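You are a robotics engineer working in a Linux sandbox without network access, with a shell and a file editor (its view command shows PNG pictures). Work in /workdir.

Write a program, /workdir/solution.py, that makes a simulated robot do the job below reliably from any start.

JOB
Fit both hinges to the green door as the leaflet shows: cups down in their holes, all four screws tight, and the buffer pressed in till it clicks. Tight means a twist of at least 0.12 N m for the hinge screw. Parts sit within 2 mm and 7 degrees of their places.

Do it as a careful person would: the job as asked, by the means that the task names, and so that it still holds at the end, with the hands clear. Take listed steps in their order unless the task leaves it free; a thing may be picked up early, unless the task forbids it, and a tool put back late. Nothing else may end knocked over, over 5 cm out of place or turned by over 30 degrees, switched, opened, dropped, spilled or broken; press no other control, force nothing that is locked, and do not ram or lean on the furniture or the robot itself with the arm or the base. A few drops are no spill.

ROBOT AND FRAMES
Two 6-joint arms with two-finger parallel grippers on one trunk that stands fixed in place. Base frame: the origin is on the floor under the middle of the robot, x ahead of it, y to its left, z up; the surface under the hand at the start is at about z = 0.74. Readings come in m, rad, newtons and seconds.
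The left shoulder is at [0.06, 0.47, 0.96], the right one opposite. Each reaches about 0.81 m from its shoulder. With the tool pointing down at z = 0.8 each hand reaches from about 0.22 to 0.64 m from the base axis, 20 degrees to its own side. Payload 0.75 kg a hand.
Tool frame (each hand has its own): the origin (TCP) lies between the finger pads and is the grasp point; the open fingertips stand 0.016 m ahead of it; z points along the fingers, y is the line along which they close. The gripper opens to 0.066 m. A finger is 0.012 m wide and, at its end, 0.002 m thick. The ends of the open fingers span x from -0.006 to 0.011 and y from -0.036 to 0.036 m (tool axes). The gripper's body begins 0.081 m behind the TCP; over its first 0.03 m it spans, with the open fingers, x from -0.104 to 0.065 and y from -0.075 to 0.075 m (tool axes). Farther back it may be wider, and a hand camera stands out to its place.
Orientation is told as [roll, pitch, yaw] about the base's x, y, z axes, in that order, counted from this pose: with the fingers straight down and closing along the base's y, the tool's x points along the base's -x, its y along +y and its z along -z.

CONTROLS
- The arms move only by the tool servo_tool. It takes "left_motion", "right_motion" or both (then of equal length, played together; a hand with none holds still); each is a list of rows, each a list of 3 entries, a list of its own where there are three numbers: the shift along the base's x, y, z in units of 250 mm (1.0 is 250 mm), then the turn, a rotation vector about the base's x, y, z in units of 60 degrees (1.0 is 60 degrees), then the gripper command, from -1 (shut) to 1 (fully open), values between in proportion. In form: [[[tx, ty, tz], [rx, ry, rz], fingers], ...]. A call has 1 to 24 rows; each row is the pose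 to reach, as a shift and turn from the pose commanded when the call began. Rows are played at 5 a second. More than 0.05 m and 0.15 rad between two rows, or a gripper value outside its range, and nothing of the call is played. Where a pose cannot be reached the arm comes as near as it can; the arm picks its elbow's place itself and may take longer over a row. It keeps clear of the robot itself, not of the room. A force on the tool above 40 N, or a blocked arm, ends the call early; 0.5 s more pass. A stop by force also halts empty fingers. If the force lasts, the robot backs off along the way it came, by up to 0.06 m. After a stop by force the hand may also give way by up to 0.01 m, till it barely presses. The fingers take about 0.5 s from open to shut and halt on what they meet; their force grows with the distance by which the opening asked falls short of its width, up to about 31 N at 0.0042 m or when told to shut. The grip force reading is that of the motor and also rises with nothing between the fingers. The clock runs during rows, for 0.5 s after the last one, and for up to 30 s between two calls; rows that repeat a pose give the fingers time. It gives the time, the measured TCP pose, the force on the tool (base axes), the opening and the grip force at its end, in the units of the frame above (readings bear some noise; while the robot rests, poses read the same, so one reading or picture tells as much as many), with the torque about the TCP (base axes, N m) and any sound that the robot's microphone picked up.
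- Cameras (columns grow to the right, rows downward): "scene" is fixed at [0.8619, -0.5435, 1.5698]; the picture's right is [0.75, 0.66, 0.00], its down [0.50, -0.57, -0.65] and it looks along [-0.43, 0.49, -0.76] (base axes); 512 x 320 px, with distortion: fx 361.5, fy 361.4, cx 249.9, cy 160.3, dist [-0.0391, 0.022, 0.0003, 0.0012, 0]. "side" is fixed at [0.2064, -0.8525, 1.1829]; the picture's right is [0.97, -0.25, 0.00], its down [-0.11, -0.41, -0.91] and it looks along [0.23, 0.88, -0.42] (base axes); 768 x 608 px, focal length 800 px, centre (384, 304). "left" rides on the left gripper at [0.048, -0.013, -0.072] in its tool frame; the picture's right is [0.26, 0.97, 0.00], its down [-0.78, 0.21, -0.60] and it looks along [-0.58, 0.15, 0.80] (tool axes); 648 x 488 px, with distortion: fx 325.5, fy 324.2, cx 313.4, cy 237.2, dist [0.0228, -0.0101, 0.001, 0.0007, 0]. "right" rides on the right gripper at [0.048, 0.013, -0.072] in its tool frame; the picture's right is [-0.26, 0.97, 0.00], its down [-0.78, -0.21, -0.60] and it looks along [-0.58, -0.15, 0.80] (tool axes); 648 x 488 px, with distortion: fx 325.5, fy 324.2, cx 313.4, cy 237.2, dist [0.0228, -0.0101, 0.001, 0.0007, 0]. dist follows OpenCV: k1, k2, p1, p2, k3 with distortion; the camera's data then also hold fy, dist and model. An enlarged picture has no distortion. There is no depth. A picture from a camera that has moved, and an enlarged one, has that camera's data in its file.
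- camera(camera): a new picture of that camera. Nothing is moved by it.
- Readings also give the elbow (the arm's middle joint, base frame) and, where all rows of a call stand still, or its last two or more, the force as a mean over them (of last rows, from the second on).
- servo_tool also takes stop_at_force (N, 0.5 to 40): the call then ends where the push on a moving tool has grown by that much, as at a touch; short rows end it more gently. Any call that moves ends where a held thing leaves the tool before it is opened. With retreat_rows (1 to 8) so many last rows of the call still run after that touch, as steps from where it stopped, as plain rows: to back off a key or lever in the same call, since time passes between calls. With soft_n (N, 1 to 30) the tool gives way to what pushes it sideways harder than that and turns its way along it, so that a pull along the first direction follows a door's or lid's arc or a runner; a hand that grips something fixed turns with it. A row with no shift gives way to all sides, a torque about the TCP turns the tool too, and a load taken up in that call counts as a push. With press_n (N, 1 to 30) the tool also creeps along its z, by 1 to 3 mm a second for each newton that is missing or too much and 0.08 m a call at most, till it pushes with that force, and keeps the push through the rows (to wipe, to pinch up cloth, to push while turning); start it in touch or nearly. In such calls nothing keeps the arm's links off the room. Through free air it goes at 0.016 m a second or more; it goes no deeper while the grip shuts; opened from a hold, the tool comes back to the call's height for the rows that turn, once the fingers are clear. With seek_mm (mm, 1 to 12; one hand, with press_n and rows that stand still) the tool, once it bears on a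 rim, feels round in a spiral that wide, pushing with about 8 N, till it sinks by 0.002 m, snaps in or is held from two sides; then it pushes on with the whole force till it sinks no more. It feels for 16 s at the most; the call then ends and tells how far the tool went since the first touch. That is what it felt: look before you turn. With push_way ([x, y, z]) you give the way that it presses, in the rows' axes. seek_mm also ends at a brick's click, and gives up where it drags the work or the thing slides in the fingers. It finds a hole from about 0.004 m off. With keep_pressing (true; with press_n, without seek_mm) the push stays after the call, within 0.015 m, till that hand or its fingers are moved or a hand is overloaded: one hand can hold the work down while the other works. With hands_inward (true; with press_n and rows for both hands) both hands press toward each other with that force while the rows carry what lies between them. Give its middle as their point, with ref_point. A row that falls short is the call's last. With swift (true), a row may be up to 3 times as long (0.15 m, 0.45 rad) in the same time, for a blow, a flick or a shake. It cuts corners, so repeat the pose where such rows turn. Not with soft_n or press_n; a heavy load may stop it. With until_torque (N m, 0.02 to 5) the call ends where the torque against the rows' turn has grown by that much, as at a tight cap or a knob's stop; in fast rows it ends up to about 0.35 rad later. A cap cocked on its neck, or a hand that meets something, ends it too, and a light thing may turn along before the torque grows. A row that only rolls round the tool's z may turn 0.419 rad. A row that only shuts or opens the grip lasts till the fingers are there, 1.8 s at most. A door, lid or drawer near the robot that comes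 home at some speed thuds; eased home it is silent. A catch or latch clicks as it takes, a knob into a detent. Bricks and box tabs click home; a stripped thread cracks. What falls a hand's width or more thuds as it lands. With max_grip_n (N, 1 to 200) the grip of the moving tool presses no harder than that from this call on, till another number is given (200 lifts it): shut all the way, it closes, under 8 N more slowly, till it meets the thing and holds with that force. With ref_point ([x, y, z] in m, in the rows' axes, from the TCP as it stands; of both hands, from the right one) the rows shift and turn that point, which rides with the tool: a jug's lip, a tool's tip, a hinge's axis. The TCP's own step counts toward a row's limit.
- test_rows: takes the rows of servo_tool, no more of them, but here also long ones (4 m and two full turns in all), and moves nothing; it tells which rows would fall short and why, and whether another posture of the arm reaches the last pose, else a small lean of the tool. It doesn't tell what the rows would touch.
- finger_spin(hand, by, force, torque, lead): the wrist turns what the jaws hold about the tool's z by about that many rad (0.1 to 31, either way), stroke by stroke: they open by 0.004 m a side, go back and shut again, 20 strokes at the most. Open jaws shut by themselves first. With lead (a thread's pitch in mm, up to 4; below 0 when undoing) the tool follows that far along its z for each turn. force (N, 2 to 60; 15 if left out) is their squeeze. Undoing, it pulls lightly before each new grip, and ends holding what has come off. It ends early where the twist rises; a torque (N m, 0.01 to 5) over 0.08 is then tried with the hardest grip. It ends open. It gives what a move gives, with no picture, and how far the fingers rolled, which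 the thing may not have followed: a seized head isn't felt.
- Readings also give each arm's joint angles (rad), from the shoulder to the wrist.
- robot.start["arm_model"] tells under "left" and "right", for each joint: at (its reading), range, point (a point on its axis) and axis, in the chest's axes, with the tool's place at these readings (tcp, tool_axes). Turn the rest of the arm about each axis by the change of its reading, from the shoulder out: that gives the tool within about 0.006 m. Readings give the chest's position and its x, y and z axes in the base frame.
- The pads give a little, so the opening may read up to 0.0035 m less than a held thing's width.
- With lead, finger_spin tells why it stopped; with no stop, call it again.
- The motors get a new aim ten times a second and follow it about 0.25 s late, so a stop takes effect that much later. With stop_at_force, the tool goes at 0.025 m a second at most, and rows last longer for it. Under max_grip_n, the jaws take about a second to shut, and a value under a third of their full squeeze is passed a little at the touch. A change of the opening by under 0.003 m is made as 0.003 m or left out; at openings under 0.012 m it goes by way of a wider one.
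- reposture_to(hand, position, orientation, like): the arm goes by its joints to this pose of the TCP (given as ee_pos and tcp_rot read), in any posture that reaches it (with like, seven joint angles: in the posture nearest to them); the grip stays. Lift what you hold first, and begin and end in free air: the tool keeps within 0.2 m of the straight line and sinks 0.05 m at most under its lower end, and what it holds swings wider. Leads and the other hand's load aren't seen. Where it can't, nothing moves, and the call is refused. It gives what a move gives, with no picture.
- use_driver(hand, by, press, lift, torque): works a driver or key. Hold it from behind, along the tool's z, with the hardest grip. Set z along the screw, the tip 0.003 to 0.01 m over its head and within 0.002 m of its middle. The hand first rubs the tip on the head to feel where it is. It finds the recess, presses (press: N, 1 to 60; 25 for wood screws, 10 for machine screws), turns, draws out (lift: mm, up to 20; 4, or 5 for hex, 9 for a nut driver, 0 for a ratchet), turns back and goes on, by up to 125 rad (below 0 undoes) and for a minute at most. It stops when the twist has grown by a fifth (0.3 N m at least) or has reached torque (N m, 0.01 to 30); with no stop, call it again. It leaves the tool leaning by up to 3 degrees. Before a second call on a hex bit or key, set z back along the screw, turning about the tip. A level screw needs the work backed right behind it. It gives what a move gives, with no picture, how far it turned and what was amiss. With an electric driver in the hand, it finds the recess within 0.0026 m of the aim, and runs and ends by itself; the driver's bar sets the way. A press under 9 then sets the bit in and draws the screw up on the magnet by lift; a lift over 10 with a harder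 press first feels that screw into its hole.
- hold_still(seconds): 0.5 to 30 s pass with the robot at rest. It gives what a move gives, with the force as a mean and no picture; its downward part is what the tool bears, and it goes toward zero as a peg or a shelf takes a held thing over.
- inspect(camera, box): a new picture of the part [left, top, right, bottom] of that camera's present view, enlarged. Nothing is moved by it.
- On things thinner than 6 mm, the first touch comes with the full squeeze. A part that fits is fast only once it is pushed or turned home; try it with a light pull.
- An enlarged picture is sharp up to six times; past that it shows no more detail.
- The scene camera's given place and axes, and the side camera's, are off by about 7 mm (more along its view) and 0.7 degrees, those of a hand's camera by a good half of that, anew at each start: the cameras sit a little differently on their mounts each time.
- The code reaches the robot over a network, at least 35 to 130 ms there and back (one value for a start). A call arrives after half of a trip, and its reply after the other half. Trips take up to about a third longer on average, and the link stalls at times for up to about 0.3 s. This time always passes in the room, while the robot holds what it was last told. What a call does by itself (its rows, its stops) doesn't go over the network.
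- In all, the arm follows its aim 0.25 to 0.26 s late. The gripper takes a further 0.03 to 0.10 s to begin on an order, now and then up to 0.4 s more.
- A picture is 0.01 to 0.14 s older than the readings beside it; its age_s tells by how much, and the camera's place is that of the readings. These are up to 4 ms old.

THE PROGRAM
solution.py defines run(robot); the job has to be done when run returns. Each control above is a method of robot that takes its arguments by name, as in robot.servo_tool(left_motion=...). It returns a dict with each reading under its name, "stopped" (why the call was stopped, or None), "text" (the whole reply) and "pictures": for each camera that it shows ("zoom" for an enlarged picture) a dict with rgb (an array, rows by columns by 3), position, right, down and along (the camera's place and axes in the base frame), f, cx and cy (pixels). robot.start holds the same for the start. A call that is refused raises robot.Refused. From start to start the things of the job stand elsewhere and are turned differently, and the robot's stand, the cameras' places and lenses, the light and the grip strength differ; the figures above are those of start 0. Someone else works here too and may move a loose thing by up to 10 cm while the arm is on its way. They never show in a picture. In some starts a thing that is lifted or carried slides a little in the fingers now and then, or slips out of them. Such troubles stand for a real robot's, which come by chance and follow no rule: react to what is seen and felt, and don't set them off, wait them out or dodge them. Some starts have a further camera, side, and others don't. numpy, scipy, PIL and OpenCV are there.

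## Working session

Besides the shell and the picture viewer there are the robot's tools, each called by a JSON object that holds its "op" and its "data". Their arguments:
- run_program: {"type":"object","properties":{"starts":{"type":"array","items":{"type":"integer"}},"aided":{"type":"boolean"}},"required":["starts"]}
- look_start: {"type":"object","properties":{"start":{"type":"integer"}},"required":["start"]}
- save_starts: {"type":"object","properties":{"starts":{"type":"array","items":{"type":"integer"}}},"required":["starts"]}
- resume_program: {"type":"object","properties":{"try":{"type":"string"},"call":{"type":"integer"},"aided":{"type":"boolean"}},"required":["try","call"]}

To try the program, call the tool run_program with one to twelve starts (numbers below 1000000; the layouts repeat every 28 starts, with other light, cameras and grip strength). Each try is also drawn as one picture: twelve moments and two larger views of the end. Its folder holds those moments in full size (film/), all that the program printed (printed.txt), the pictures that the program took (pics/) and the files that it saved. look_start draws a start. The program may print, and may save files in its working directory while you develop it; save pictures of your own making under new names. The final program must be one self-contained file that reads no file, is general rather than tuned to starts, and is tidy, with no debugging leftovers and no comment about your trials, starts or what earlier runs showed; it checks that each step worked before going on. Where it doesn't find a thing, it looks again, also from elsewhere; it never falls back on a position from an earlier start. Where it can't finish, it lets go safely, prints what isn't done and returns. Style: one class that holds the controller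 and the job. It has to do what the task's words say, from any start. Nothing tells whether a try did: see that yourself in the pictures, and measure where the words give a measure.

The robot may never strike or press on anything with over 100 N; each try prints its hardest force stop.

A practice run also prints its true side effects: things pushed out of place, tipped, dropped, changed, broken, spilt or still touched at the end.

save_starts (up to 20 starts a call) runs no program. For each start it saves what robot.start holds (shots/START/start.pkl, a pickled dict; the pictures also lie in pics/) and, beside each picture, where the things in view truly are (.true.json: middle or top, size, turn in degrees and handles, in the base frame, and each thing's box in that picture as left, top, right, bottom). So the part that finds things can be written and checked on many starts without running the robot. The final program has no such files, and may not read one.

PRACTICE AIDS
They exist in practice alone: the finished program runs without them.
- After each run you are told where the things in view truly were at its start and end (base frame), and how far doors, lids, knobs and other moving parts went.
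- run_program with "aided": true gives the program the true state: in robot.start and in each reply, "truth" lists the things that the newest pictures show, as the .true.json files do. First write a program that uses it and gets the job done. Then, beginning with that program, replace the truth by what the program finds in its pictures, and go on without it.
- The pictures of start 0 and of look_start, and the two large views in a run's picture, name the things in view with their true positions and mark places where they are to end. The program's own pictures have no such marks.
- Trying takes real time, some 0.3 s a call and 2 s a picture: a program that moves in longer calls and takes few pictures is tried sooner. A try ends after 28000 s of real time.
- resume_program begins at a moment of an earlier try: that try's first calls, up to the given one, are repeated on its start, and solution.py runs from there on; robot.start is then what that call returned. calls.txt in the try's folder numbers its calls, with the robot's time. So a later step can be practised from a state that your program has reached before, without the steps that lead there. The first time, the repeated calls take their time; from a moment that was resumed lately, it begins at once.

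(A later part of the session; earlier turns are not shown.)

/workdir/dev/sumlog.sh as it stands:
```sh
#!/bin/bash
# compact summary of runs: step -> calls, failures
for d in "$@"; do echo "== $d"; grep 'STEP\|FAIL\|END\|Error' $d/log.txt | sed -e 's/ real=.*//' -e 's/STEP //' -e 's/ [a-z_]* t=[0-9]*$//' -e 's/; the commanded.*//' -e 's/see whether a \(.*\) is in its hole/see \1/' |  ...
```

{"op": "run_program", "data": {"starts": [2,31,12,4], "aided": true}}

```text
start 2: the program ran to its end; ended at 446 s after 168 calls; force stops 0; side effects: none; picture: runs/046_start2/film.png
truly, at the start (base frame, m): concealed hinge middle [0.453, 0.541, 0.783], turned -102.0 degrees; concealed hinge middle [0.668, 0.38, 0.783], turned 52.0 degrees; hinge screw middle [0.357, -0.119, 0.744], turned 70.0 degrees; hinge screw middle [0.35, 0.055, 0.744], turned -74.0 degrees; hinge screw middle [0.418, -0.283, 0.744], turned -140.0 degrees; hinge screw middle [0.351, -0.198, 0.744], turned 66.0 degrees; door buffer middle [0.465, -0.297, 0.748], turned -140.0 degrees; wall unit door middle [0.505, 0.1, 0.749], turned -90.0 degrees; screw block middle [0.445, -0.2, 0.749], turned -90.0 degrees; electric cross screwdriver middle [0.625, -0.215, 0.899], turned -95.0 degrees; hinge block middle [0.515, 0.41, 0.749], turned -90.0 degrees; way bar (green end pushed in: it drives in; red: o middle [0.62, -0.214, 0.848], slid to 0.005 (shut -0.005, open 0.005); cross screwdriver middle [0.618, -0.298, 0.841], turned -95.0 degrees; electric cross screwdriver shaft middle [0.626, -0.215, 0.795], turned to -0.0 degrees (shut 0.0, open 360.0); tool block middle [0.622, -0.257, 0.775], turned -95.0 degrees
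truly, at the end (base frame, m): concealed hinge middle [0.453, 0.541, 0.783], turned -102.0 degrees; concealed hinge middle [0.668, 0.38, 0.783], turned 52.0 degrees; hinge screw middle [0.413, -0.062, 0.762], turned 70.0 degrees; hinge screw middle [0.466, 0.15, 0.762], turned -50.0 degrees; hinge screw middle [0.418, -0.283, 0.744], turned -140.0 degrees; hinge screw middle [0.351, -0.198, 0.744], turned 66.0 degrees; door buffer middle [0.465, -0.297, 0.748], turned -140.0 degrees; hinge block middle [0.515, 0.41, 0.749], turned -90.0 degrees
truly, parts that move: way bar (green end pushed in: it drives in; red: o slides from -5 (shut) to 5 (open) mm: 5 at the start, 5 to 5 on the way, 5 at the end; electric cross screwdriver shaft turns from 0 (shut) to 360 (open) degrees: -0 at the start, -0 to -0 on the way, -0 at the end
not done: draw the door within reach
not done: fit hinge 1
not done: fit hinge 2
not done: set screw 3
not done: set screw 4
not done: set screw 1
not done: set screw 2
not done: tighten screw 1
not done: tighten screw 2
not done: tighten screw 3
not done: tighten screw 4
not done: set the buffer
not done: press the buffer in

start 31: the program ran to its end; ended at 1606 s after 768 calls; force stops 0; side effects: none; picture: runs/046_start31/film.png
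truly, at the start (base frame, m): concealed hinge middle [0.485, 0.599, 0.762], turned 18.0 degrees; concealed hinge middle [0.584, 0.366, 0.783], turned -81.0 degrees; hinge screw middle [0.291, -0.088, 0.744], turned 142.0 degrees; hinge screw middle [0.278, -0.212, 0.744], turned 109.0 degrees; hinge screw middle [0.497, -0.183, 0.744], turned 178.0 degrees; hinge screw middle [0.321, -0.274, 0.744], turned 49.0 degrees; door buffer middle [0.297, -0.141, 0.748], turned 28.0 degrees; screw block middle [0.395, -0.2, 0.749], turned -90.0 degrees; wall unit door middle [0.455, 0.1, 0.749], turned -90.0 degrees; electric cross screwdriver middle [0.606, -0.193, 0.899], turned -98.0 degrees; way bar (green end pushed in: it drives in; red: o middle [0.601, -0.193, 0.848], slid to 0.005 (shut -0.005, open 0.005); hinge block middle [0.447, 0.451, 0.749], turned -96.0 degrees; cross screwdriver middle [0.596, -0.276, 0.841], turned -98.0 degrees; electric cross screwdriver shaft middle [0.607, -0.193, 0.795], turned to -0.0 degrees (shut 0.0, open 360.0); tool block middle [0.601, -0.235, 0.775], turned -98.0 degrees; leaflet middle [0.807, 0.095, 0.873], turned -94.0 degrees
truly, at the end (base frame, m): concealed hinge middle [0.566, 0.217, 0.789], turned -88.0 degrees; concealed hinge middle [0.57, -0.014, 0.789], turned -87.0 degrees; hinge screw middle [0.554, 0.24, 0.755], turned -4.0 degrees; hinge screw middle [0.557, -0.038, 0.755], turned 105.0 degrees; hinge screw middle [0.554, 0.192, 0.755], turned 104.0 degrees; hinge screw middle [0.557, 0.01, 0.755], turned 17.0 degrees; door buffer middle [0.352, 0.098, 0.758], turned 170.0 degrees; hinge block middle [0.447, 0.451, 0.749], turned -96.0 degrees; screw block middle [0.395, -0.2, 0.749], turned -90.0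 degrees; cross screwdriver middle [0.596, -0.276, 0.841], turned -98.0 degrees
truly, parts that move: way bar (green end pushed in: it drives in; red: o slides from -5 (shut) to 5 (open) mm: 5 at the start, 5 to 5 on the way, 5 at the end; electric cross screwdriver shaft turns from 0 (shut) to 360 (open) degrees: -0 at the start, -12805.7 to 0.1 on the way, -12805.7 at the end

start 12: the program ran to its end; ended at 1192 s after 562 calls; force stops 0; side effects: none; picture: runs/046_start12/film.png
truly, at the start (base frame, m): concealed hinge middle [0.365, 0.311, 0.783], turned 106.0 degrees; concealed hinge middle [0.763, 0.41, 0.783], turned -100.0 degrees; hinge screw middle [0.445, -0.336, 0.744], turned 180.0 degrees; hinge screw middle [0.324, -0.239, 0.744], turned -169.0 degrees; hinge screw middle [0.587, -0.297, 0.744], turned 96.0 degrees; hinge screw middle [0.374, -0.175, 0.744], turned -175.0 degrees; door buffer middle [0.56, -0.214, 0.748], turned 148.0 degrees; wall unit door middle [0.505, 0.05, 0.749], turned -90.0 degrees; screw block middle [0.445, -0.25, 0.749], turned -90.0 degrees; hinge block middle [0.515, 0.36, 0.749], turned -90.0 degrees; cross screwdriver middle [0.694, -0.317, 0.841], turned -111.0 degrees; electric cross screwdriver middle [0.723, -0.239, 0.899], turned -111.0 degrees
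truly, at the end (base frame, m): concealed hinge middle [0.617, -0.065, 0.789], turned -89.0 degrees; concealed hinge middle [0.617, 0.165, 0.789], turned -89.0 degrees; hinge screw middle [0.604, -0.089, 0.755], turned 107.0 degrees; hinge screw middle [0.604, -0.041, 0.755], turned 120.0 degrees; hinge screw middle [0.604, 0.189, 0.755], turned 41.0 degrees; hinge screw middle [0.604, 0.141, 0.755], turned 72.0 degrees; door buffer middle [0.401, 0.05, 0.758], turned 168.0 degrees; hinge block middle [0.515, 0.36, 0.749], turned -90.0 degrees; screw block middle [0.445, -0.25, 0.749], turned -90.0 degrees
truly, parts that move: way bar (green end pushed in: it drives in; red: o slides from -5 (shut) to 5 (open) mm: 5 at the start, 5 to 5 on the way, 5 at the end; electric cross screwdriver shaft turns from 0 (shut) to 360 (open) degrees: -0 at the start, -7824 to 0.5 on the way, -7823.7 at the end

start 4: the program ran to its end; ended at 1283 s after 593 calls; force stops 0; side effects: none; picture: runs/046_start4/film.png
truly, at the start (base frame, m): concealed hinge middle [0.515, 0.451, 0.783], turned -171.0 degrees; concealed hinge middle [0.767, 0.273, 0.783], turned 64.0 degrees; hinge screw middle [0.576, -0.331, 0.744], turned 92.0 degrees; hinge screw middle [0.345, -0.121, 0.744], turned 128.0 degrees; hinge screw middle [0.404, -0.451, 0.744], turned -171.0 degrees; hinge screw middle [0.359, -0.063, 0.744], turned 97.0 degrees; door buffer middle [0.448, -0.362, 0.748], turned -37.0 degrees; screw block middle [0.445, -0.3, 0.749], turned -90.0 degrees; cross screwdriver middle [0.659, -0.391, 0.841], turned -115.0 degrees; electric cross screwdriver middle [0.693, -0.315, 0.899], turned -115.0 degrees; way bar (green end pushed in: it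 drives in; red: o middle [0.689, -0.313, 0.848], slid to 0.005 (shut -0.005, open 0.005); electric cross screwdriver shaft middle [0.694, -0.315, 0.795], turned to -0.0 degrees (shut 0.0, open 360.0); tool block middle [0.676, -0.354, 0.775], turned -115.0 degrees; hinge block middle [0.515, 0.31, 0.749], turned -90.0 degrees
truly, at the end (base frame, m): concealed hinge middle [0.611, 0.111, 0.789], turned -90.0 degrees; concealed hinge middle [0.606, -0.119, 0.789], turned -89.0 degrees; hinge screw middle [0.593, -0.143, 0.755], turned 93.0 degrees; hinge screw middle [0.599, 0.135, 0.755], turned -3.0 degrees; hinge screw middle [0.594, -0.095, 0.755], turned 55.0 degrees; hinge screw middle [0.598, 0.087, 0.755], turned 86.0 degrees; door buffer middle [0.393, 0.0, 0.758], turned -147.0 degrees; screw block middle [0.445, -0.3, 0.749], turned -90.0 degrees; hinge block middle [0.515, 0.31, 0.749], turned -90.0 degrees
truly, parts that move: way bar (green end pushed in: it drives in; red: o slides from -5 (shut) to 5 (open) mm: 5 at the start, 5 to 5 on the way, 5 at the end; electric cross screwdriver shaft turns from 0 (shut) to 360 (open) degrees: -0 at the start, -7944.2 to 0.5 on the way, -7944.2 at the end
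```

```bash
cd /workdir; cp dev/sol.py tmp/sol_046.py; dev/sumlog.sh runs/046*; grep -h 'pull\|shove' runs/046*/log.txt | cut -c1-150; awk '$1>=71' runs/046_start2/log.txt | grep -v ' dab' | cut -c1-170 | tail -32
```

```text
== runs/046_start12
 0 find the parts and the tools| 73 fit hinge 1|126 fit hinge 2|156 set screw 3|212 set screw 4|263 set screw 1|289 set screw 2|325 FAIL the screw does not find its hole|326 set screw 2|352 tighten screw 1|381 tighten screw 2|400 tighten screw 3|441 tighten screw 4|460 put the driver back|495 set the buffer|543 press the buffer in|560 |562 |END [] 562 calls real 1207 1192.3|
== runs/046_start2
 0 find the parts and the tools| 71 draw the door within reach|131 FAIL the door does not slide|132 draw the door within reach|148 FAIL the door does not slide|149 draw the door within reach|165 FAIL the door does not slide|166 draw the door within reach|166 draw the door within reach|END ['draw the door within reach', 'fit hinge 1', 'fit hinge 2', 'set screw 3', 'set screw 4', 'set screw 1', 'set screw 2', 'tighten screw 1', 'tight|
== runs/046_start31
 0 find the parts and the tools| 79 fit hinge 1|152 fit hinge 2|200 set screw 3|254 set screw 4|308 set screw 1|360 set screw 2|415 tighten screw 1|434 FAIL the screw is not seen under the bit|435 find the door|439 see screw|453 set screw 1|507 tighten screw 1|539 FAIL the screw has not gone down|540 see screw|552 tighten screw 1|583 tighten screw 2|603 tighten screw 3|643 tighten screw 4|662 put the driver back|697 set the buffer|752 press the buffer in|766 |768 |END [] 768 calls real 1638 1605.6|
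== runs/046_start4
 0 find the parts and the tools| 79 fit hinge 1|134 fit hinge 2|167 set screw 3|224 set screw 4|281 set screw 1|329 FAIL the hole is not where it was|330 find the door|334 set screw 1|351 set screw 2|377 tighten screw 1|407 tighten screw 2|426 tighten screw 3|444 tighten screw 4|489 put the driver back|526 set the buffer|579 press the buffer in|591 |591 |END [] 593 calls real 1283 1283.2|
380    pull -20 [  8.2   8.6  28.1  26.4 -41.9   0.8] F [3.0, 2.1, -5.7] [-0.05, 0.05, -0.01]
399    pull -20 [  8.2   9.3  31.4  30.2 -45.    1.2] F [2.9, 3.4, -6.2] [-0.01, 0.03, -0.02]
440    pull -20 [ 10.5  -2.1  20.  -20.6 -33.4   9. ] F [1.0, 0.4, -5.6] [-0.05, 0.05, -0.03]
459    pull -20 [  9.3  -1.2  19.1 -16.8 -33.7   7. ] F [1.2, -0.9, -4.9] [-0.07, 0.08, -0.05]
538    pull -20 [  8.2   9.7  26.5  30.  -40.7   1.2] F [2.8, 5.2, -6.2] [-0.04, 0.04, -0.11]
581    pull -20 [  1.6   0.7   1.3 -12.6 -11.9  -1.2] F [2.2, 5.4, -11.0] [-0.31, 0.46, -0.09]
582    pull -22 [  8.9  10.8  30.5  32.9 -47.4   0.1] F [3.7, 4.9, -5.0] [-0.03, 0.0, -0.07]
602    pull -20 [  6.8   9.5  28.   32.3 -39.7  -5.4] F [1.2, 2.5, -5.4] [0.0, 0.08, 0.02]
642    pull -20 [  6.7  -2.8  15.8 -17.5 -33.3  -1.2] F [-0.1, 0.6, -5.9] [-0.03, 0.06, -0.08]
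661    pull -20 [  7.7  -2.   14.  -14.7 -33.    2. ] F [-0.2, 0.3, -6.2] [-0.05, 0.07, -0.06]
346    shove [-5.5  0.2 -0. ]
406    pull -20 [  7.7   8.3  23.5  24.2 -38.2   0.7] F [4.0, 4.0, -5.2] [-0.05, -0.01, -0.1]
425    pull -20 [  8.6   8.9  28.5  26.  -41.6   0.1] F [1.8, 1.4, -5.8] [0.0, 0.07, 0.04]
443    pull -20 [  3.    9.9  29.9  34.9 -28.8   6.7] F [1.1, 0.4, -5.4] [-0.03, -0.01, -0.11]
488    pull -20 [ 11.3  -3.7  22.3 -20.3 -37.8   3.9] F [-0.6, 0.3, -5.4] [-0.01, -0.05, -0.07]
 71 survey ['hinge block d=[-1.1  5.5 -0. ] axis 0.0 yaw 0.4 (tilt 0)', 'screw block d=[2.5 7.7 0. ] axis 0.0 yaw 0.5 (tilt 0)', 'hinge d=[-1.3  6.3 -0.4] axis 0.0 yaw 0.
 71 STEP draw the door within reach draw_door_near t=223 real=189
 71 grip screw left rough z [ 0.97  0.   -0.23] x [0.2 0.  1. ] q [1.  0.7 1.4 0.  1.1 0.5]
 75 refine screw True 0.91 pic 24
 80    shut w 9.5
 82 hold True 0.84 w 9.5 [ 0.6  1.2 -2. ] [-0.7  0.5 -2.1] pic 25
 84 hold True 0.75 w 9.5 [ 0.7  1.5 -2.2] [-0.7  0.5 -1.9] pic 26
 91 refine screw True 0.92 pic 27
 91 set down
 91 grip screw right rough z [ 0.97  0.   -0.23] x [0.2 0.  1. ] q [0.9 0.6 1.6 0.  1.  0.5]
 96 refine screw True 0.85 pic 28
101    shut w 9.5
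103 hold True 0.78 w 9.5 [1.2 0.7 0.3] [-1.3  0.4 -2. ] pic 29
106 hold True 0.76 w 9.5 [1.4 1.7 0.9] [-1.4  0.4 -1.8] pic 30
113 refine screw True 0.85 pic 31
113 set down
131 door True 0.99 [506.  105.8] 0.42 pic 33
131 door True 0.95 [504.8 105.3] 0.41 pic 33
131 FAIL the door does not slide
132 STEP draw the door within reach draw_door_near t=348 real=278
148 door True 0.99 [506.  105.7] 0.45 pic 35
148 door True 0.94 [504.9 105.4] 0.42 pic 35
148 FAIL the door does not slide
149 STEP draw the door within reach draw_door_near t=393 real=307
165 door True 0.99 [505.7 105.6] 0.44 pic 37
165 door True 0.95 [504.7 105.4] 0.40 pic 37
165 FAIL the door does not slide
166 STEP draw the door within reach park t=438 real=338
166 STEP draw the door within reach park t=438 real=338
END ['draw the door within reach', 'fit hinge 1', 'fit hinge 2', 'set screw 3', 'set screw 4', 'set screw 1', 'set screw 2', 'tighten screw 1', 'tighten screw 2', 'tighte
```

```bash
cd /workdir; ls; wc -l src/*
```

```text
build.sh
dev
pics
runs
shots
solution.py
src
start0
tmp
tools_list.py
   266 src/a_geometry.py
   246 src/b_shapes.py
   270 src/c_vision.py
   239 src/d_motion.py
   444 src/e_look.py
   240 src/f_handle.py
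   388 src/g_job.py
  2093 total
```

```bash
cd /workdir; cat src/g_job.py
```

```text
    # ---- the door

    def touch(self, places, opening, extra=0.0):
        """Bring empty fingertips close over the best of some places; returns the arm, the pose and the tool's point."""
        ways = touches(opening)
        tools = np.array([[[shift(place + up * UP) @ way.tool for up in (0.002, 0.03)] for way in ways] for place in places])
        boxes = self.obstacles(self.door, *(thing for thing in self.things if thing.kind is BUFFER and thing.seat is not None))
        joints, cost = map(np.array, zip(*(self.postures(arm, tools, hand_balls(opening), boxes) for arm in self.arms)))
        cost += np.reshape(extra, (-1, 1)) + [way.cost for way in ways]
        a, p, w = np.unravel_index(cost.argmin(), cost.shape)
        if not np.isfinite(cost[a, p, w]):
            raise RuntimeError("no fingertip reaches the place to be pressed")
        self.travel(self.arms[a], joints[a, p, w, 1], opening)
        return self.arms[a], shift(places[p]) @ ways[w].tool, ways[w].point

    def in_the_way(self, way):
        """The things on the table that the door would meet if it were shifted so."""
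        pose, half = DOOR.boxes[0]
        return [thing for thing in self.things if not self.on_door(carry(thing.pose, thing.kind.middle)) and any(
            box_distance(carry(thing.pose, thing.kind.points[::5]), shift(way * part) @ self.door.pose @ pose, half).min() < 0.008
            for part in (0.5, 1))]

    def slide_door(self, way):
        """Shift the door by pressing on it ahead of its middle and drawing it along."""
        self.prepare(self.door)
        for thing in self.in_the_way(way):
            if thing.kind in (HINGE, SCREW, BUFFER):
                self.clear_away(thing)
        target = self.door.pose[:3, 3] + way * min(1, 0.04 / norm(way))
        way, start = target - self.door.pose[:3, 3], self.door.pose[:3, 3].copy()
        spots = [(ahead, aside) for ahead in (0.03, 0.05, 0.07) for aside in (-0.04, -0.02, 0, 0.02, 0.04)]
        places = [start + (way * ahead + np.cross(UP, way) * aside) / norm(way) for ahead, aside in spots]
        arm, goal, point = self.touch(places, 0.04, [40 * abs(aside) - 5 * ahead for ahead, aside in spots])
        self.line(arm, shift(0, 0, 0.003) @ goal)
        self.push(arm, goal, point, 30)
        self.door.lost = True
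        self.push(arm, shift(way * (1 + 0.006 / norm(way))) @ goal, point, 30)
        self.push(arm, self.tool(arm), point, 0)
        self.rise(arm, 0.04)
        self.move_door(shift(way) @ self.door.pose)
        self.find_door()
        self.drawn += self.door.pose[:3, 3] - start
        if norm(self.door.pose[:3, 3] - start) < 0.3 * norm(way):
            raise RuntimeError("the door does not slide")

    def clear_away(self, thing):
        """Take a small part off the table and lay it on the door."""
        for _ in range(6):
            self.prepare(thing)
            self.take(thing, np.array([[grip.cost for grip in thing.kind.grips]] * 2))
            if self.holder(thing):
                return self.set_aside(self.holder(thing))
        raise RuntimeError(f"a {thing.kind.name} stays in the door's way")

    def draw_door_near(self):
        """Shift the door, as little as will do, until both cups are within easy reach."""
        ways = [np.array([x, y, 0]) for x in np.arange(-0.055, 0.001, 0.005) for y in np.arange(-0.1, 0.101, 0.005)]
        cost = [8 * max(overreach(shift(way) @ self.door.pose), 0) + norm(way) for way in ways]
        ways = sorted(zip(cost, ways), key=lambda pair: pair[0])[:60]
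        self.slide_door(min(ways, key=lambda pair: pair[0] + sum(
            0.004 if thing.kind in (SCREW, BUFFER) else 0.04 for thing in self.in_the_way(pair[1])))[1])

    # ---- hinges

    def seated(self, hinge, cup):
        """Look at a hinge from above; returns whether its cup is down in the hole, and how far it is turned."""
        place = carry(self.door.pose, cup[:3, 3])
        arm = self.look_from_above(place + 0.01 * UP, (20, 10, 30, 40, 50), but=hinge)
        picture = self.picture(arm, place + 0.015 * UP, 0.13)
        fit = track(picture, HINGE, self.door.pose @ cup, [0.03, 0.03, 0.06, 0.003, 0.003, 0.003], (5, 4, 3, 2, 1, 0.6),
                    others=[(DOOR, self.door.pose @ shift(0, 0, -0.002))])
        self.door.lost = not self.fit_door(picture, place, 1.0, [(HINGE, fit.pose), (RIM, fit.pose)])
        error = untwist(inv(self.door.pose @ cup) @ fit.pose)
        hinge.score, hinge.error = fit.score, error
        hinge.lost = fit.score < HINGE.least or norm(error[:2]) > 0.04 or norm(error[3:5]) > 0.006 or abs(error[5]) > 0.003
        if not hinge.lost:
            self.move_door(shift(*(fit.pose - self.door.pose @ cup)[:2, 3], 0) @ self.door.pose)
            hinge.pose = self.door.pose @ cup @ rz(error[2])
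        return not (hinge.lost or self.door.lost), error[2]

    def fit_hinge(self, cup):
        """Put a hinge's cup down into its hole, the arm toward the door's edge."""
        hinge = self.next_part(HINGE, cup)
        arm, pose = self.bring(hinge, lambda: [self.door.pose @ cup], HINGE.lift)
        self.sight_door(arm, pose[:3, 3], CUP_RADIUS)
        goal, point = self.door.pose @ cup @ inv(arm.grip.hold), carry(arm.grip.hold, [0, 0, -CUP_DEPTH])
        self.line(arm, shift(0, 0, HINGE.lift) @ goal)
        self.settle(arm, shift(0, 0, CUP_DEPTH + 0.005) @ goal, point)
        for aside in search(0.0025, 0.005):
            miss = self.dab(arm, shift(aside + CUP_DEPTH * UP) @ goal, point, deep=0.007)
            if miss[2] < -0.004:
                self.push(arm, shift((aside + miss) * LEVEL) @ goal, point, 8)
                break
        else:
            self.rise(arm, HINGE.lift)
            self.set_aside(arm)
            raise RuntimeError("the cup does not find its hole")
        self.let_go(arm)
        down, turned = self.seated(hinge, cup)
        if not down or abs(turned) > 1.6 * DEG:
            raise RuntimeError("the hinge does not sit right")
        hinge.seat = inv(self.door.pose) @ hinge.pose

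    # ---- screws and buffer

    def tip_over(self, arm, hole):
        """Where the held thing's tip is from a hole, by one picture of both; None if the tip is not seen."""
        place = carry(self.door.pose, hole[:3, 3])
        picture = self.picture(arm, place + 0.008 * UP, 0.07)
        seen = self.check_hold(arm, picture)
        self.door.lost = not (self.fit_door(picture, place, 0.5) or self.fit_door(picture, place, 2.0))
        return (picture.tool @ arm.grip.hold - self.door.pose @ hole)[:3, 3] if seen else None

    def eye_over(self, hole):
        """Where the hinge's eye is from the pilot hole under it; zero for a hole without one."""
        eyes = [carry(thing.pose, eye) - carry(self.door.pose, hole[:3, 3])
                for thing in self.things if thing.kind is HINGE and thing.seat is not None for eye in EYES]
        return next((eye * LEVEL for eye in eyes if norm(eye) < 0.015), 0 * UP)

    def stand(self, kind, hole):
        """Stand a screw or the buffer upright in the mouth of its hole."""
        thing = self.next_part(kind, hole)
        arm, pose = self.bring(thing, lambda: rolled(self.door.pose @ hole), kind.lift)
        seat = inv(self.door.pose) @ pose
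        self.sight_door(arm, pose[:3, 3], 0.012)
        try:
            entered = self.feel_for_mouth(arm, hole, seat)
        finally:
            if not arm.held:
                thing.seat = hole
        if not entered:
            self.rise(arm, kind.lift)
            self.set_aside(arm)
            raise RuntimeError(f"the {kind.name} does not find its hole")
        self.let_go(arm)
        thing.seat = hole
        thing.lost = not self.stands(arm, thing)

    def feel_for_mouth(self, arm, hole, seat):
        """Dab the held thing's tip at a hole; returns whether it is seen to have entered.

        Where a hinge has turned, the tip goes into its eye and draws that over the hole.
        """
        kind, aligned, heights, unseen_tips = arm.held.kind, None, [], 0

        def goal(aside):
            return shift(aside) @ self.door.pose @ seat @ inv(arm.grip.hold), arm.grip.hold[:3, 3]

        for aside in search(0.001, 0.002):
            pivoted = 0 if aligned is None else np.arccos(min(aligned @ arm.grip.hold[:3, 2], 1))
            if self.door.lost:
                raise RuntimeError("the hole is not where it was")
            if pivoted > 20 * DEG or unseen_tips > 2:
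                break
            if aligned is None or pivoted > 5 * DEG:
                self.line(arm, goal(0.012 * UP)[0])
                self.settle(arm, *goal(0.007 * UP))
                self.tip_over(arm, hole)
                aligned = arm.grip.hold[:3, 2]
            eye = self.eye_over(hole)
            aim = eye * max(0.6, 1 - 0.0008 / max(norm(eye), MM))
            self.dab(arm, *goal(aim + aside), deep=0.0015)
            tip = self.tip_over(arm, hole)
            if tip is not None and tip[2] + 0.6 * norm((tip - aim)[:2]) > kind.mouth and norm((tip - aim)[:2]) < 0.0014:
                self.bear_down(arm, *goal(tip * LEVEL), 6)
                tip = self.tip_over(arm, hole)
            for _ in range(3):
                eye = self.eye_over(hole)
                if tip is not None and tip[2] < 0.0009 and norm((tip - eye)[:2]) < 0.0015 and min(norm(eye), norm(tip[:2])) > 0.0012:
                    self.shove(arm, -tip * LEVEL)
                    tip = self.tip_over(arm, hole)
            if tip is None:
                unseen_tips += 1
            elif not self.door.lost and (tip[2] + 0.6 * norm(tip[:2]) < kind.mouth or (
                    heights and tip[2] < np.median(heights) - 0.0019 and norm(tip[:2]) < 0.0022)):
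                return True
            else:
                heights.append(tip[2])
        return False

    def stands(self, arm, thing):
        """See whether a screw or the buffer is upright in its hole, and take note of its pose."""
        kind, place = thing.kind, (self.door.pose @ thing.seat)[:3, 3]
        picture = self.picture(arm, place + 0.006 * UP, 0.07)
        self.fit_door(picture, place)
        mouth = self.door.pose @ thing.seat
        others = [(DOOR, self.door.pose)] + [(other.kind, other.pose) for other in self.things if other.kind is HINGE]
        guesses = [mouth @ shift(0, 0, depth) for depth in (0, -0.004, -0.008, -0.011)]
        if kind is BUFFER:                                # it hides its hole, so it is the door's best mark there
            guesses = sweep(picture, shaded(kind), guesses[2:3], 0.008) + guesses
        for guess in guesses:
            fit = track(picture, shaded(kind), guess, [0.08, 0.08, 0.001, 0.0008, 0.0008, 0.002], (2.5, 1.5, 1, 0.6), guess, others)
            thing.score, thing.error = fit.score, untwist(inv(mouth) @ fit.pose)
            aside = (fit.pose - mouth)[:3, 3] * LEVEL
            if fit.score > kind.least and fit.pose[2, 2] > 0.96 and norm(aside) < (0.008 if kind is BUFFER else 0.0025):
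                self.move_door(shift(aside) @ self.door.pose)
                thing.pose, thing.lost = fit.pose, False
                return True
        return False

    def look_again(self, thing):
        """Find out whether a screw or the buffer is still in its hole, and how deep."""
        self.prepare(self.door)
        place = (self.door.pose @ thing.seat)[:3, 3]
        for chance in (0, 2):
            arm = self.look_from_above(place + 0.008 * UP, (50, 40, 60), chance=chance, but=thing)
            if self.stands(arm, thing):
                return
        thing.seat = None

    def aim_bit(self, arm, screw):
        """See the driver's bit and the screw's head in one picture."""
        picture = self.picture(arm, carry(screw.pose, RECESS), 0.06)
        driver = picture.tool @ arm.grip.hold
        fit = track(picture, BIT, driver, [0.006, 0.008, 0.005, 0.0005, 0.0003, 0.0005], (2, 1.3, 0.8, 0.5),
                    picture.tool @ shift(arm.grip.point))
        self.driver.score = fit.score
        if fit.score > 0.4:
            arm.grip.hold = inv(picture.tool) @ fit.pose
        fit = max((track(picture, SCREW, pose, [0.04, 0.04, 0.001, 0.003, 0.003, 0.0003], (2.5, 1.5, 1, 0.6),
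                         shift(carry(pose, RECESS)), [(DRIVER, picture.tool @ arm.grip.hold)])
                   for pose in [screw.pose] + sweep(picture, SCREW, [screw.pose], 0.012)), key=lambda fit: fit.score)
        screw.score = fit.score
        if fit.score < 0.4:
            return False
        self.move_door(shift(*(fit.pose - screw.pose)[:2, 3], 0) @ self.door.pose)
        screw.pose = fit.pose
        return True

    def drive(self, hole):
        """Run a standing screw in with the electric driver until it is tight."""
        screw = self.part_in(hole)
        arm, pose = self.bring(self.driver, lambda: rolled(shift(carry(screw.pose, RECESS) - 0.006 * UP)), DRAW)

        def goal(height):
            return shift(carry(screw.pose, RECESS) + height * UP) @ rz(heading(pose)) @ inv(arm.grip.hold), arm.grip.hold[:3, 3]

        self.line(arm, goal(0.025)[0])
        for height in (0.018, 0.009):
            self.settle(arm, *goal(height), tries=2)
            if not self.aim_bit(arm, screw) and height > 0.01:
                screw.lost = self.door.lost = True
                raise RuntimeError("the screw is not seen under the bit")
        for _ in range(4):
            miss = self.dab(arm, *goal(0), deep=0.003)
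            if miss[2] < 0.0013 and norm(miss[:2]) < 0.002:
                break
        bottom, still = (self.door.pose @ hole)[2, 3] + TIGHT + RECESS[2], 0
        self.heard.discard("click")
        for force in np.minimum(np.arange(14, 70, 4), 30):
            still = (still + 1) * (self.bear_down(arm, *goal(0), force) < 0.0004)
            if "click" in self.heard or force == 30 and still >= 3:
                break
        left = carry(self.tool(arm), arm.grip.hold[:3, 3])[2] - bottom
        screw.pose = self.door.pose @ hole @ shift(0, 0, TIGHT + max(left, 0))
        screw.fast = "click" in self.heard and left < 0.002
        screw.lost = not screw.fast
        self.bear_down(arm, *goal(0), 0)
        self.free_bit(arm)
        if not screw.fast:
            raise RuntimeError("the screw has not gone down")

    def free_bit(self, arm):
        """Draw the bit out of a screw's head; it is turned a little to and fro, lest the last twist hold it there."""
        here, point = self.tool(arm), arm.grip.hold[:3, 3]
        tip = carry(here, point)
        for tried, angle in enumerate((1.5, 3, 0, 4.5, -1.5, 6, -3)):
            self.push(arm, shift(tip) @ rz(angle * DEG) @ shift(-tip) @ here, point, -20 - 2 * tried)
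            if carry(self.tool(arm), point)[2] > tip[2] + 0.007:
                return self.rise(arm, DRAW - 0.01)
        raise RuntimeError("the bit sticks in the screw")

    def press_buffer(self):
        """Press the standing buffer home with the shut fingertips."""
        buffer = self.part_in(BUFFER_HOLE)
        self.prepare(buffer)
        arm, goal, point = self.touch([carry(buffer.pose, BUFFER_TOP)], 0)
        self.settle(arm, shift(0, 0, 0.006) @ goal, point)
        self.dab(arm, goal, point, deep=0.002)
        with suppress(RuntimeError):                      # the hardest push may end in a stop by force
            for force in range(12, 73, 5):
                if "snap" not in self.heard:
                    self.bear_down(arm, goal, point, force)
        buffer.left = carry(self.tool(arm), point)[2] - self.door.pose[2, 3] - HOME - BUFFER_TOP[2]
        self.bear_down(arm, goal, point, 0)
        self.rise(arm, 0.03)
        buffer.fast = "snap" in self.heard
        buffer.lost = not buffer.fast
        if not buffer.fast:
            raise RuntimeError("the buffer has not clicked in")

    # ---- the driver's block

    def stow_driver(self):
        """Put the driver back into its block."""
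        arm, pose = self.bring(self.driver, lambda: rolled(self.block.pose, both_ways(0, 6, 12, 18)), DRAW)
        mouth, seat = carry(self.block.pose, [0, 0, 0.064]), inv(self.block.pose) @ pose
        picture = self.picture(arm, mouth, 0.12)
        fit = track(picture, BLOCK_ALONE, self.block.pose, [1e-4, 1e-4, 0.03, 0.004, 0.004, 0.0006], (8, 5, 3, 1.5, 0.8),
                    shift(mouth), [(DRIVER, picture.tool @ arm.grip.hold)])
        self.block.score = fit.score
        if fit.count > 15:
            self.block.pose = fit.pose
        goal, point = self.block.pose @ seat @ inv(arm.grip.hold), arm.grip.hold[:3, 3]
        self.settle(arm, shift(0, 0, 0.071) @ goal, point, tries=2)
        for aside in search(0.003, 0.006):
            miss = self.dab(arm, shift(aside + 0.064 * UP) @ goal, point, deep=0.008)
            if miss[2] < -0.005:
                break
        else:
            self.rise(arm, 0.02)
            raise RuntimeError("the bit does not find the hole in the block")
        self.line(arm, shift(aside + 0.004 * UP) @ goal, 0.008)
        self.push(arm, shift(aside) @ goal, point, 4)
        self.let_go(arm)
        self.look_at(arm, self.driver)
        self.driver.fast = self.driver.pose[2, 2] > 0.98 and norm((self.driver.pose - self.block.pose)[:3, 3]) < 0.012

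    # ---- the whole job

    def next_part(self, kind, seat):
        """The loose part of a kind that is to go to a seat: the one in hand, or else the nearest easy one."""
        place = (self.door.pose @ seat)[:3, 3]
        return min((thing for thing in self.things if thing.kind is kind and thing.seat is None),
                   key=lambda thing: norm(thing.pose[:3, 3] - place) + 0.1 * thing.misses - 9 * bool(self.holder(thing)))

    def part_in(self, seat):
        return next((thing for thing in self.things if thing.seat is not None and norm((thing.seat - seat)[:2, 3]) < 0.005), None)

    def pending(self):
        """What is still to be done, in order: each a description, a method and its arguments."""
        if not self.surveyed:
            return [("find the parts and the tools", self.survey)]
        looks = [("find the door", self.find_door)] * self.door.lost
        looks += [(f"see whether a {thing.kind.name} is in its hole", self.look_again, thing)
                  for thing in self.things if thing.lost and thing.seat is not None]
        work = [(f"fit hinge {i + 1}", self.fit_hinge, cup) for i, cup in enumerate(CUPS) if not self.part_in(cup)]
        screws = [self.part_in(pilot) for pilot in PILOTS]
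        work += [(f"set screw {i + 1}", self.stand, SCREW, PILOTS[i]) for i in (2, 3, 0, 1) if not screws[i]]
        work += [(f"tighten screw {i + 1}", self.drive, PILOTS[i]) for i in range(4) if not (screws[i] and screws[i].fast)]
        if work and overreach(self.door.pose) > 0.016:
            work.insert(0, ("draw the door within reach", self.draw_door_near))
        if not self.driver.fast:
            work.append(("put the driver back", self.stow_driver))
        buffer = self.part_in(BUFFER_HOLE)
        if not buffer:
            work.append(("set the buffer", self.stand, BUFFER, BUFFER_HOLE))
        if not (buffer and buffer.fast):
            work.append(("press the buffer in", self.press_buffer))
        if norm(self.drawn) > 0.04:
            work.append(("shift the door back", self.slide_door, self.drawn * (0.02 / norm(self.drawn) - 1)))
        return looks + work

    def attempt(self, method, *arguments):
        """Try a step and return whether it worked; if not, say why and get the hands clear."""
        try:
            method(*arguments)
            return True
        except RuntimeError as trouble:
            self.report(trouble)
            for arm in self.arms:
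                if not arm.parked:
                    with suppress(RuntimeError):
                        self.rise(arm, DRAW if arm.held is self.driver else 0.03)
            return False

    def report(self, trouble):
        print(trouble)

    def run(self):
        failures = Counter()
        for _ in range(STEPS):
            steps = self.pending()
            if not steps or failures[steps[0][0]] == TRIES:
                break
            failures[steps[0][0]] += not self.attempt(*steps[0][1:])
        if self.surveyed and not self.driver.fast:
            self.attempt(self.stow_driver)
        for arm in self.arms:
            if arm.held:
                self.attempt(self.set_aside, arm)
            self.attempt(self.park, arm)
        for description, *_ in self.pending():
            print("not done:", description)


def run(robot):
    Fitter(robot).run()
```

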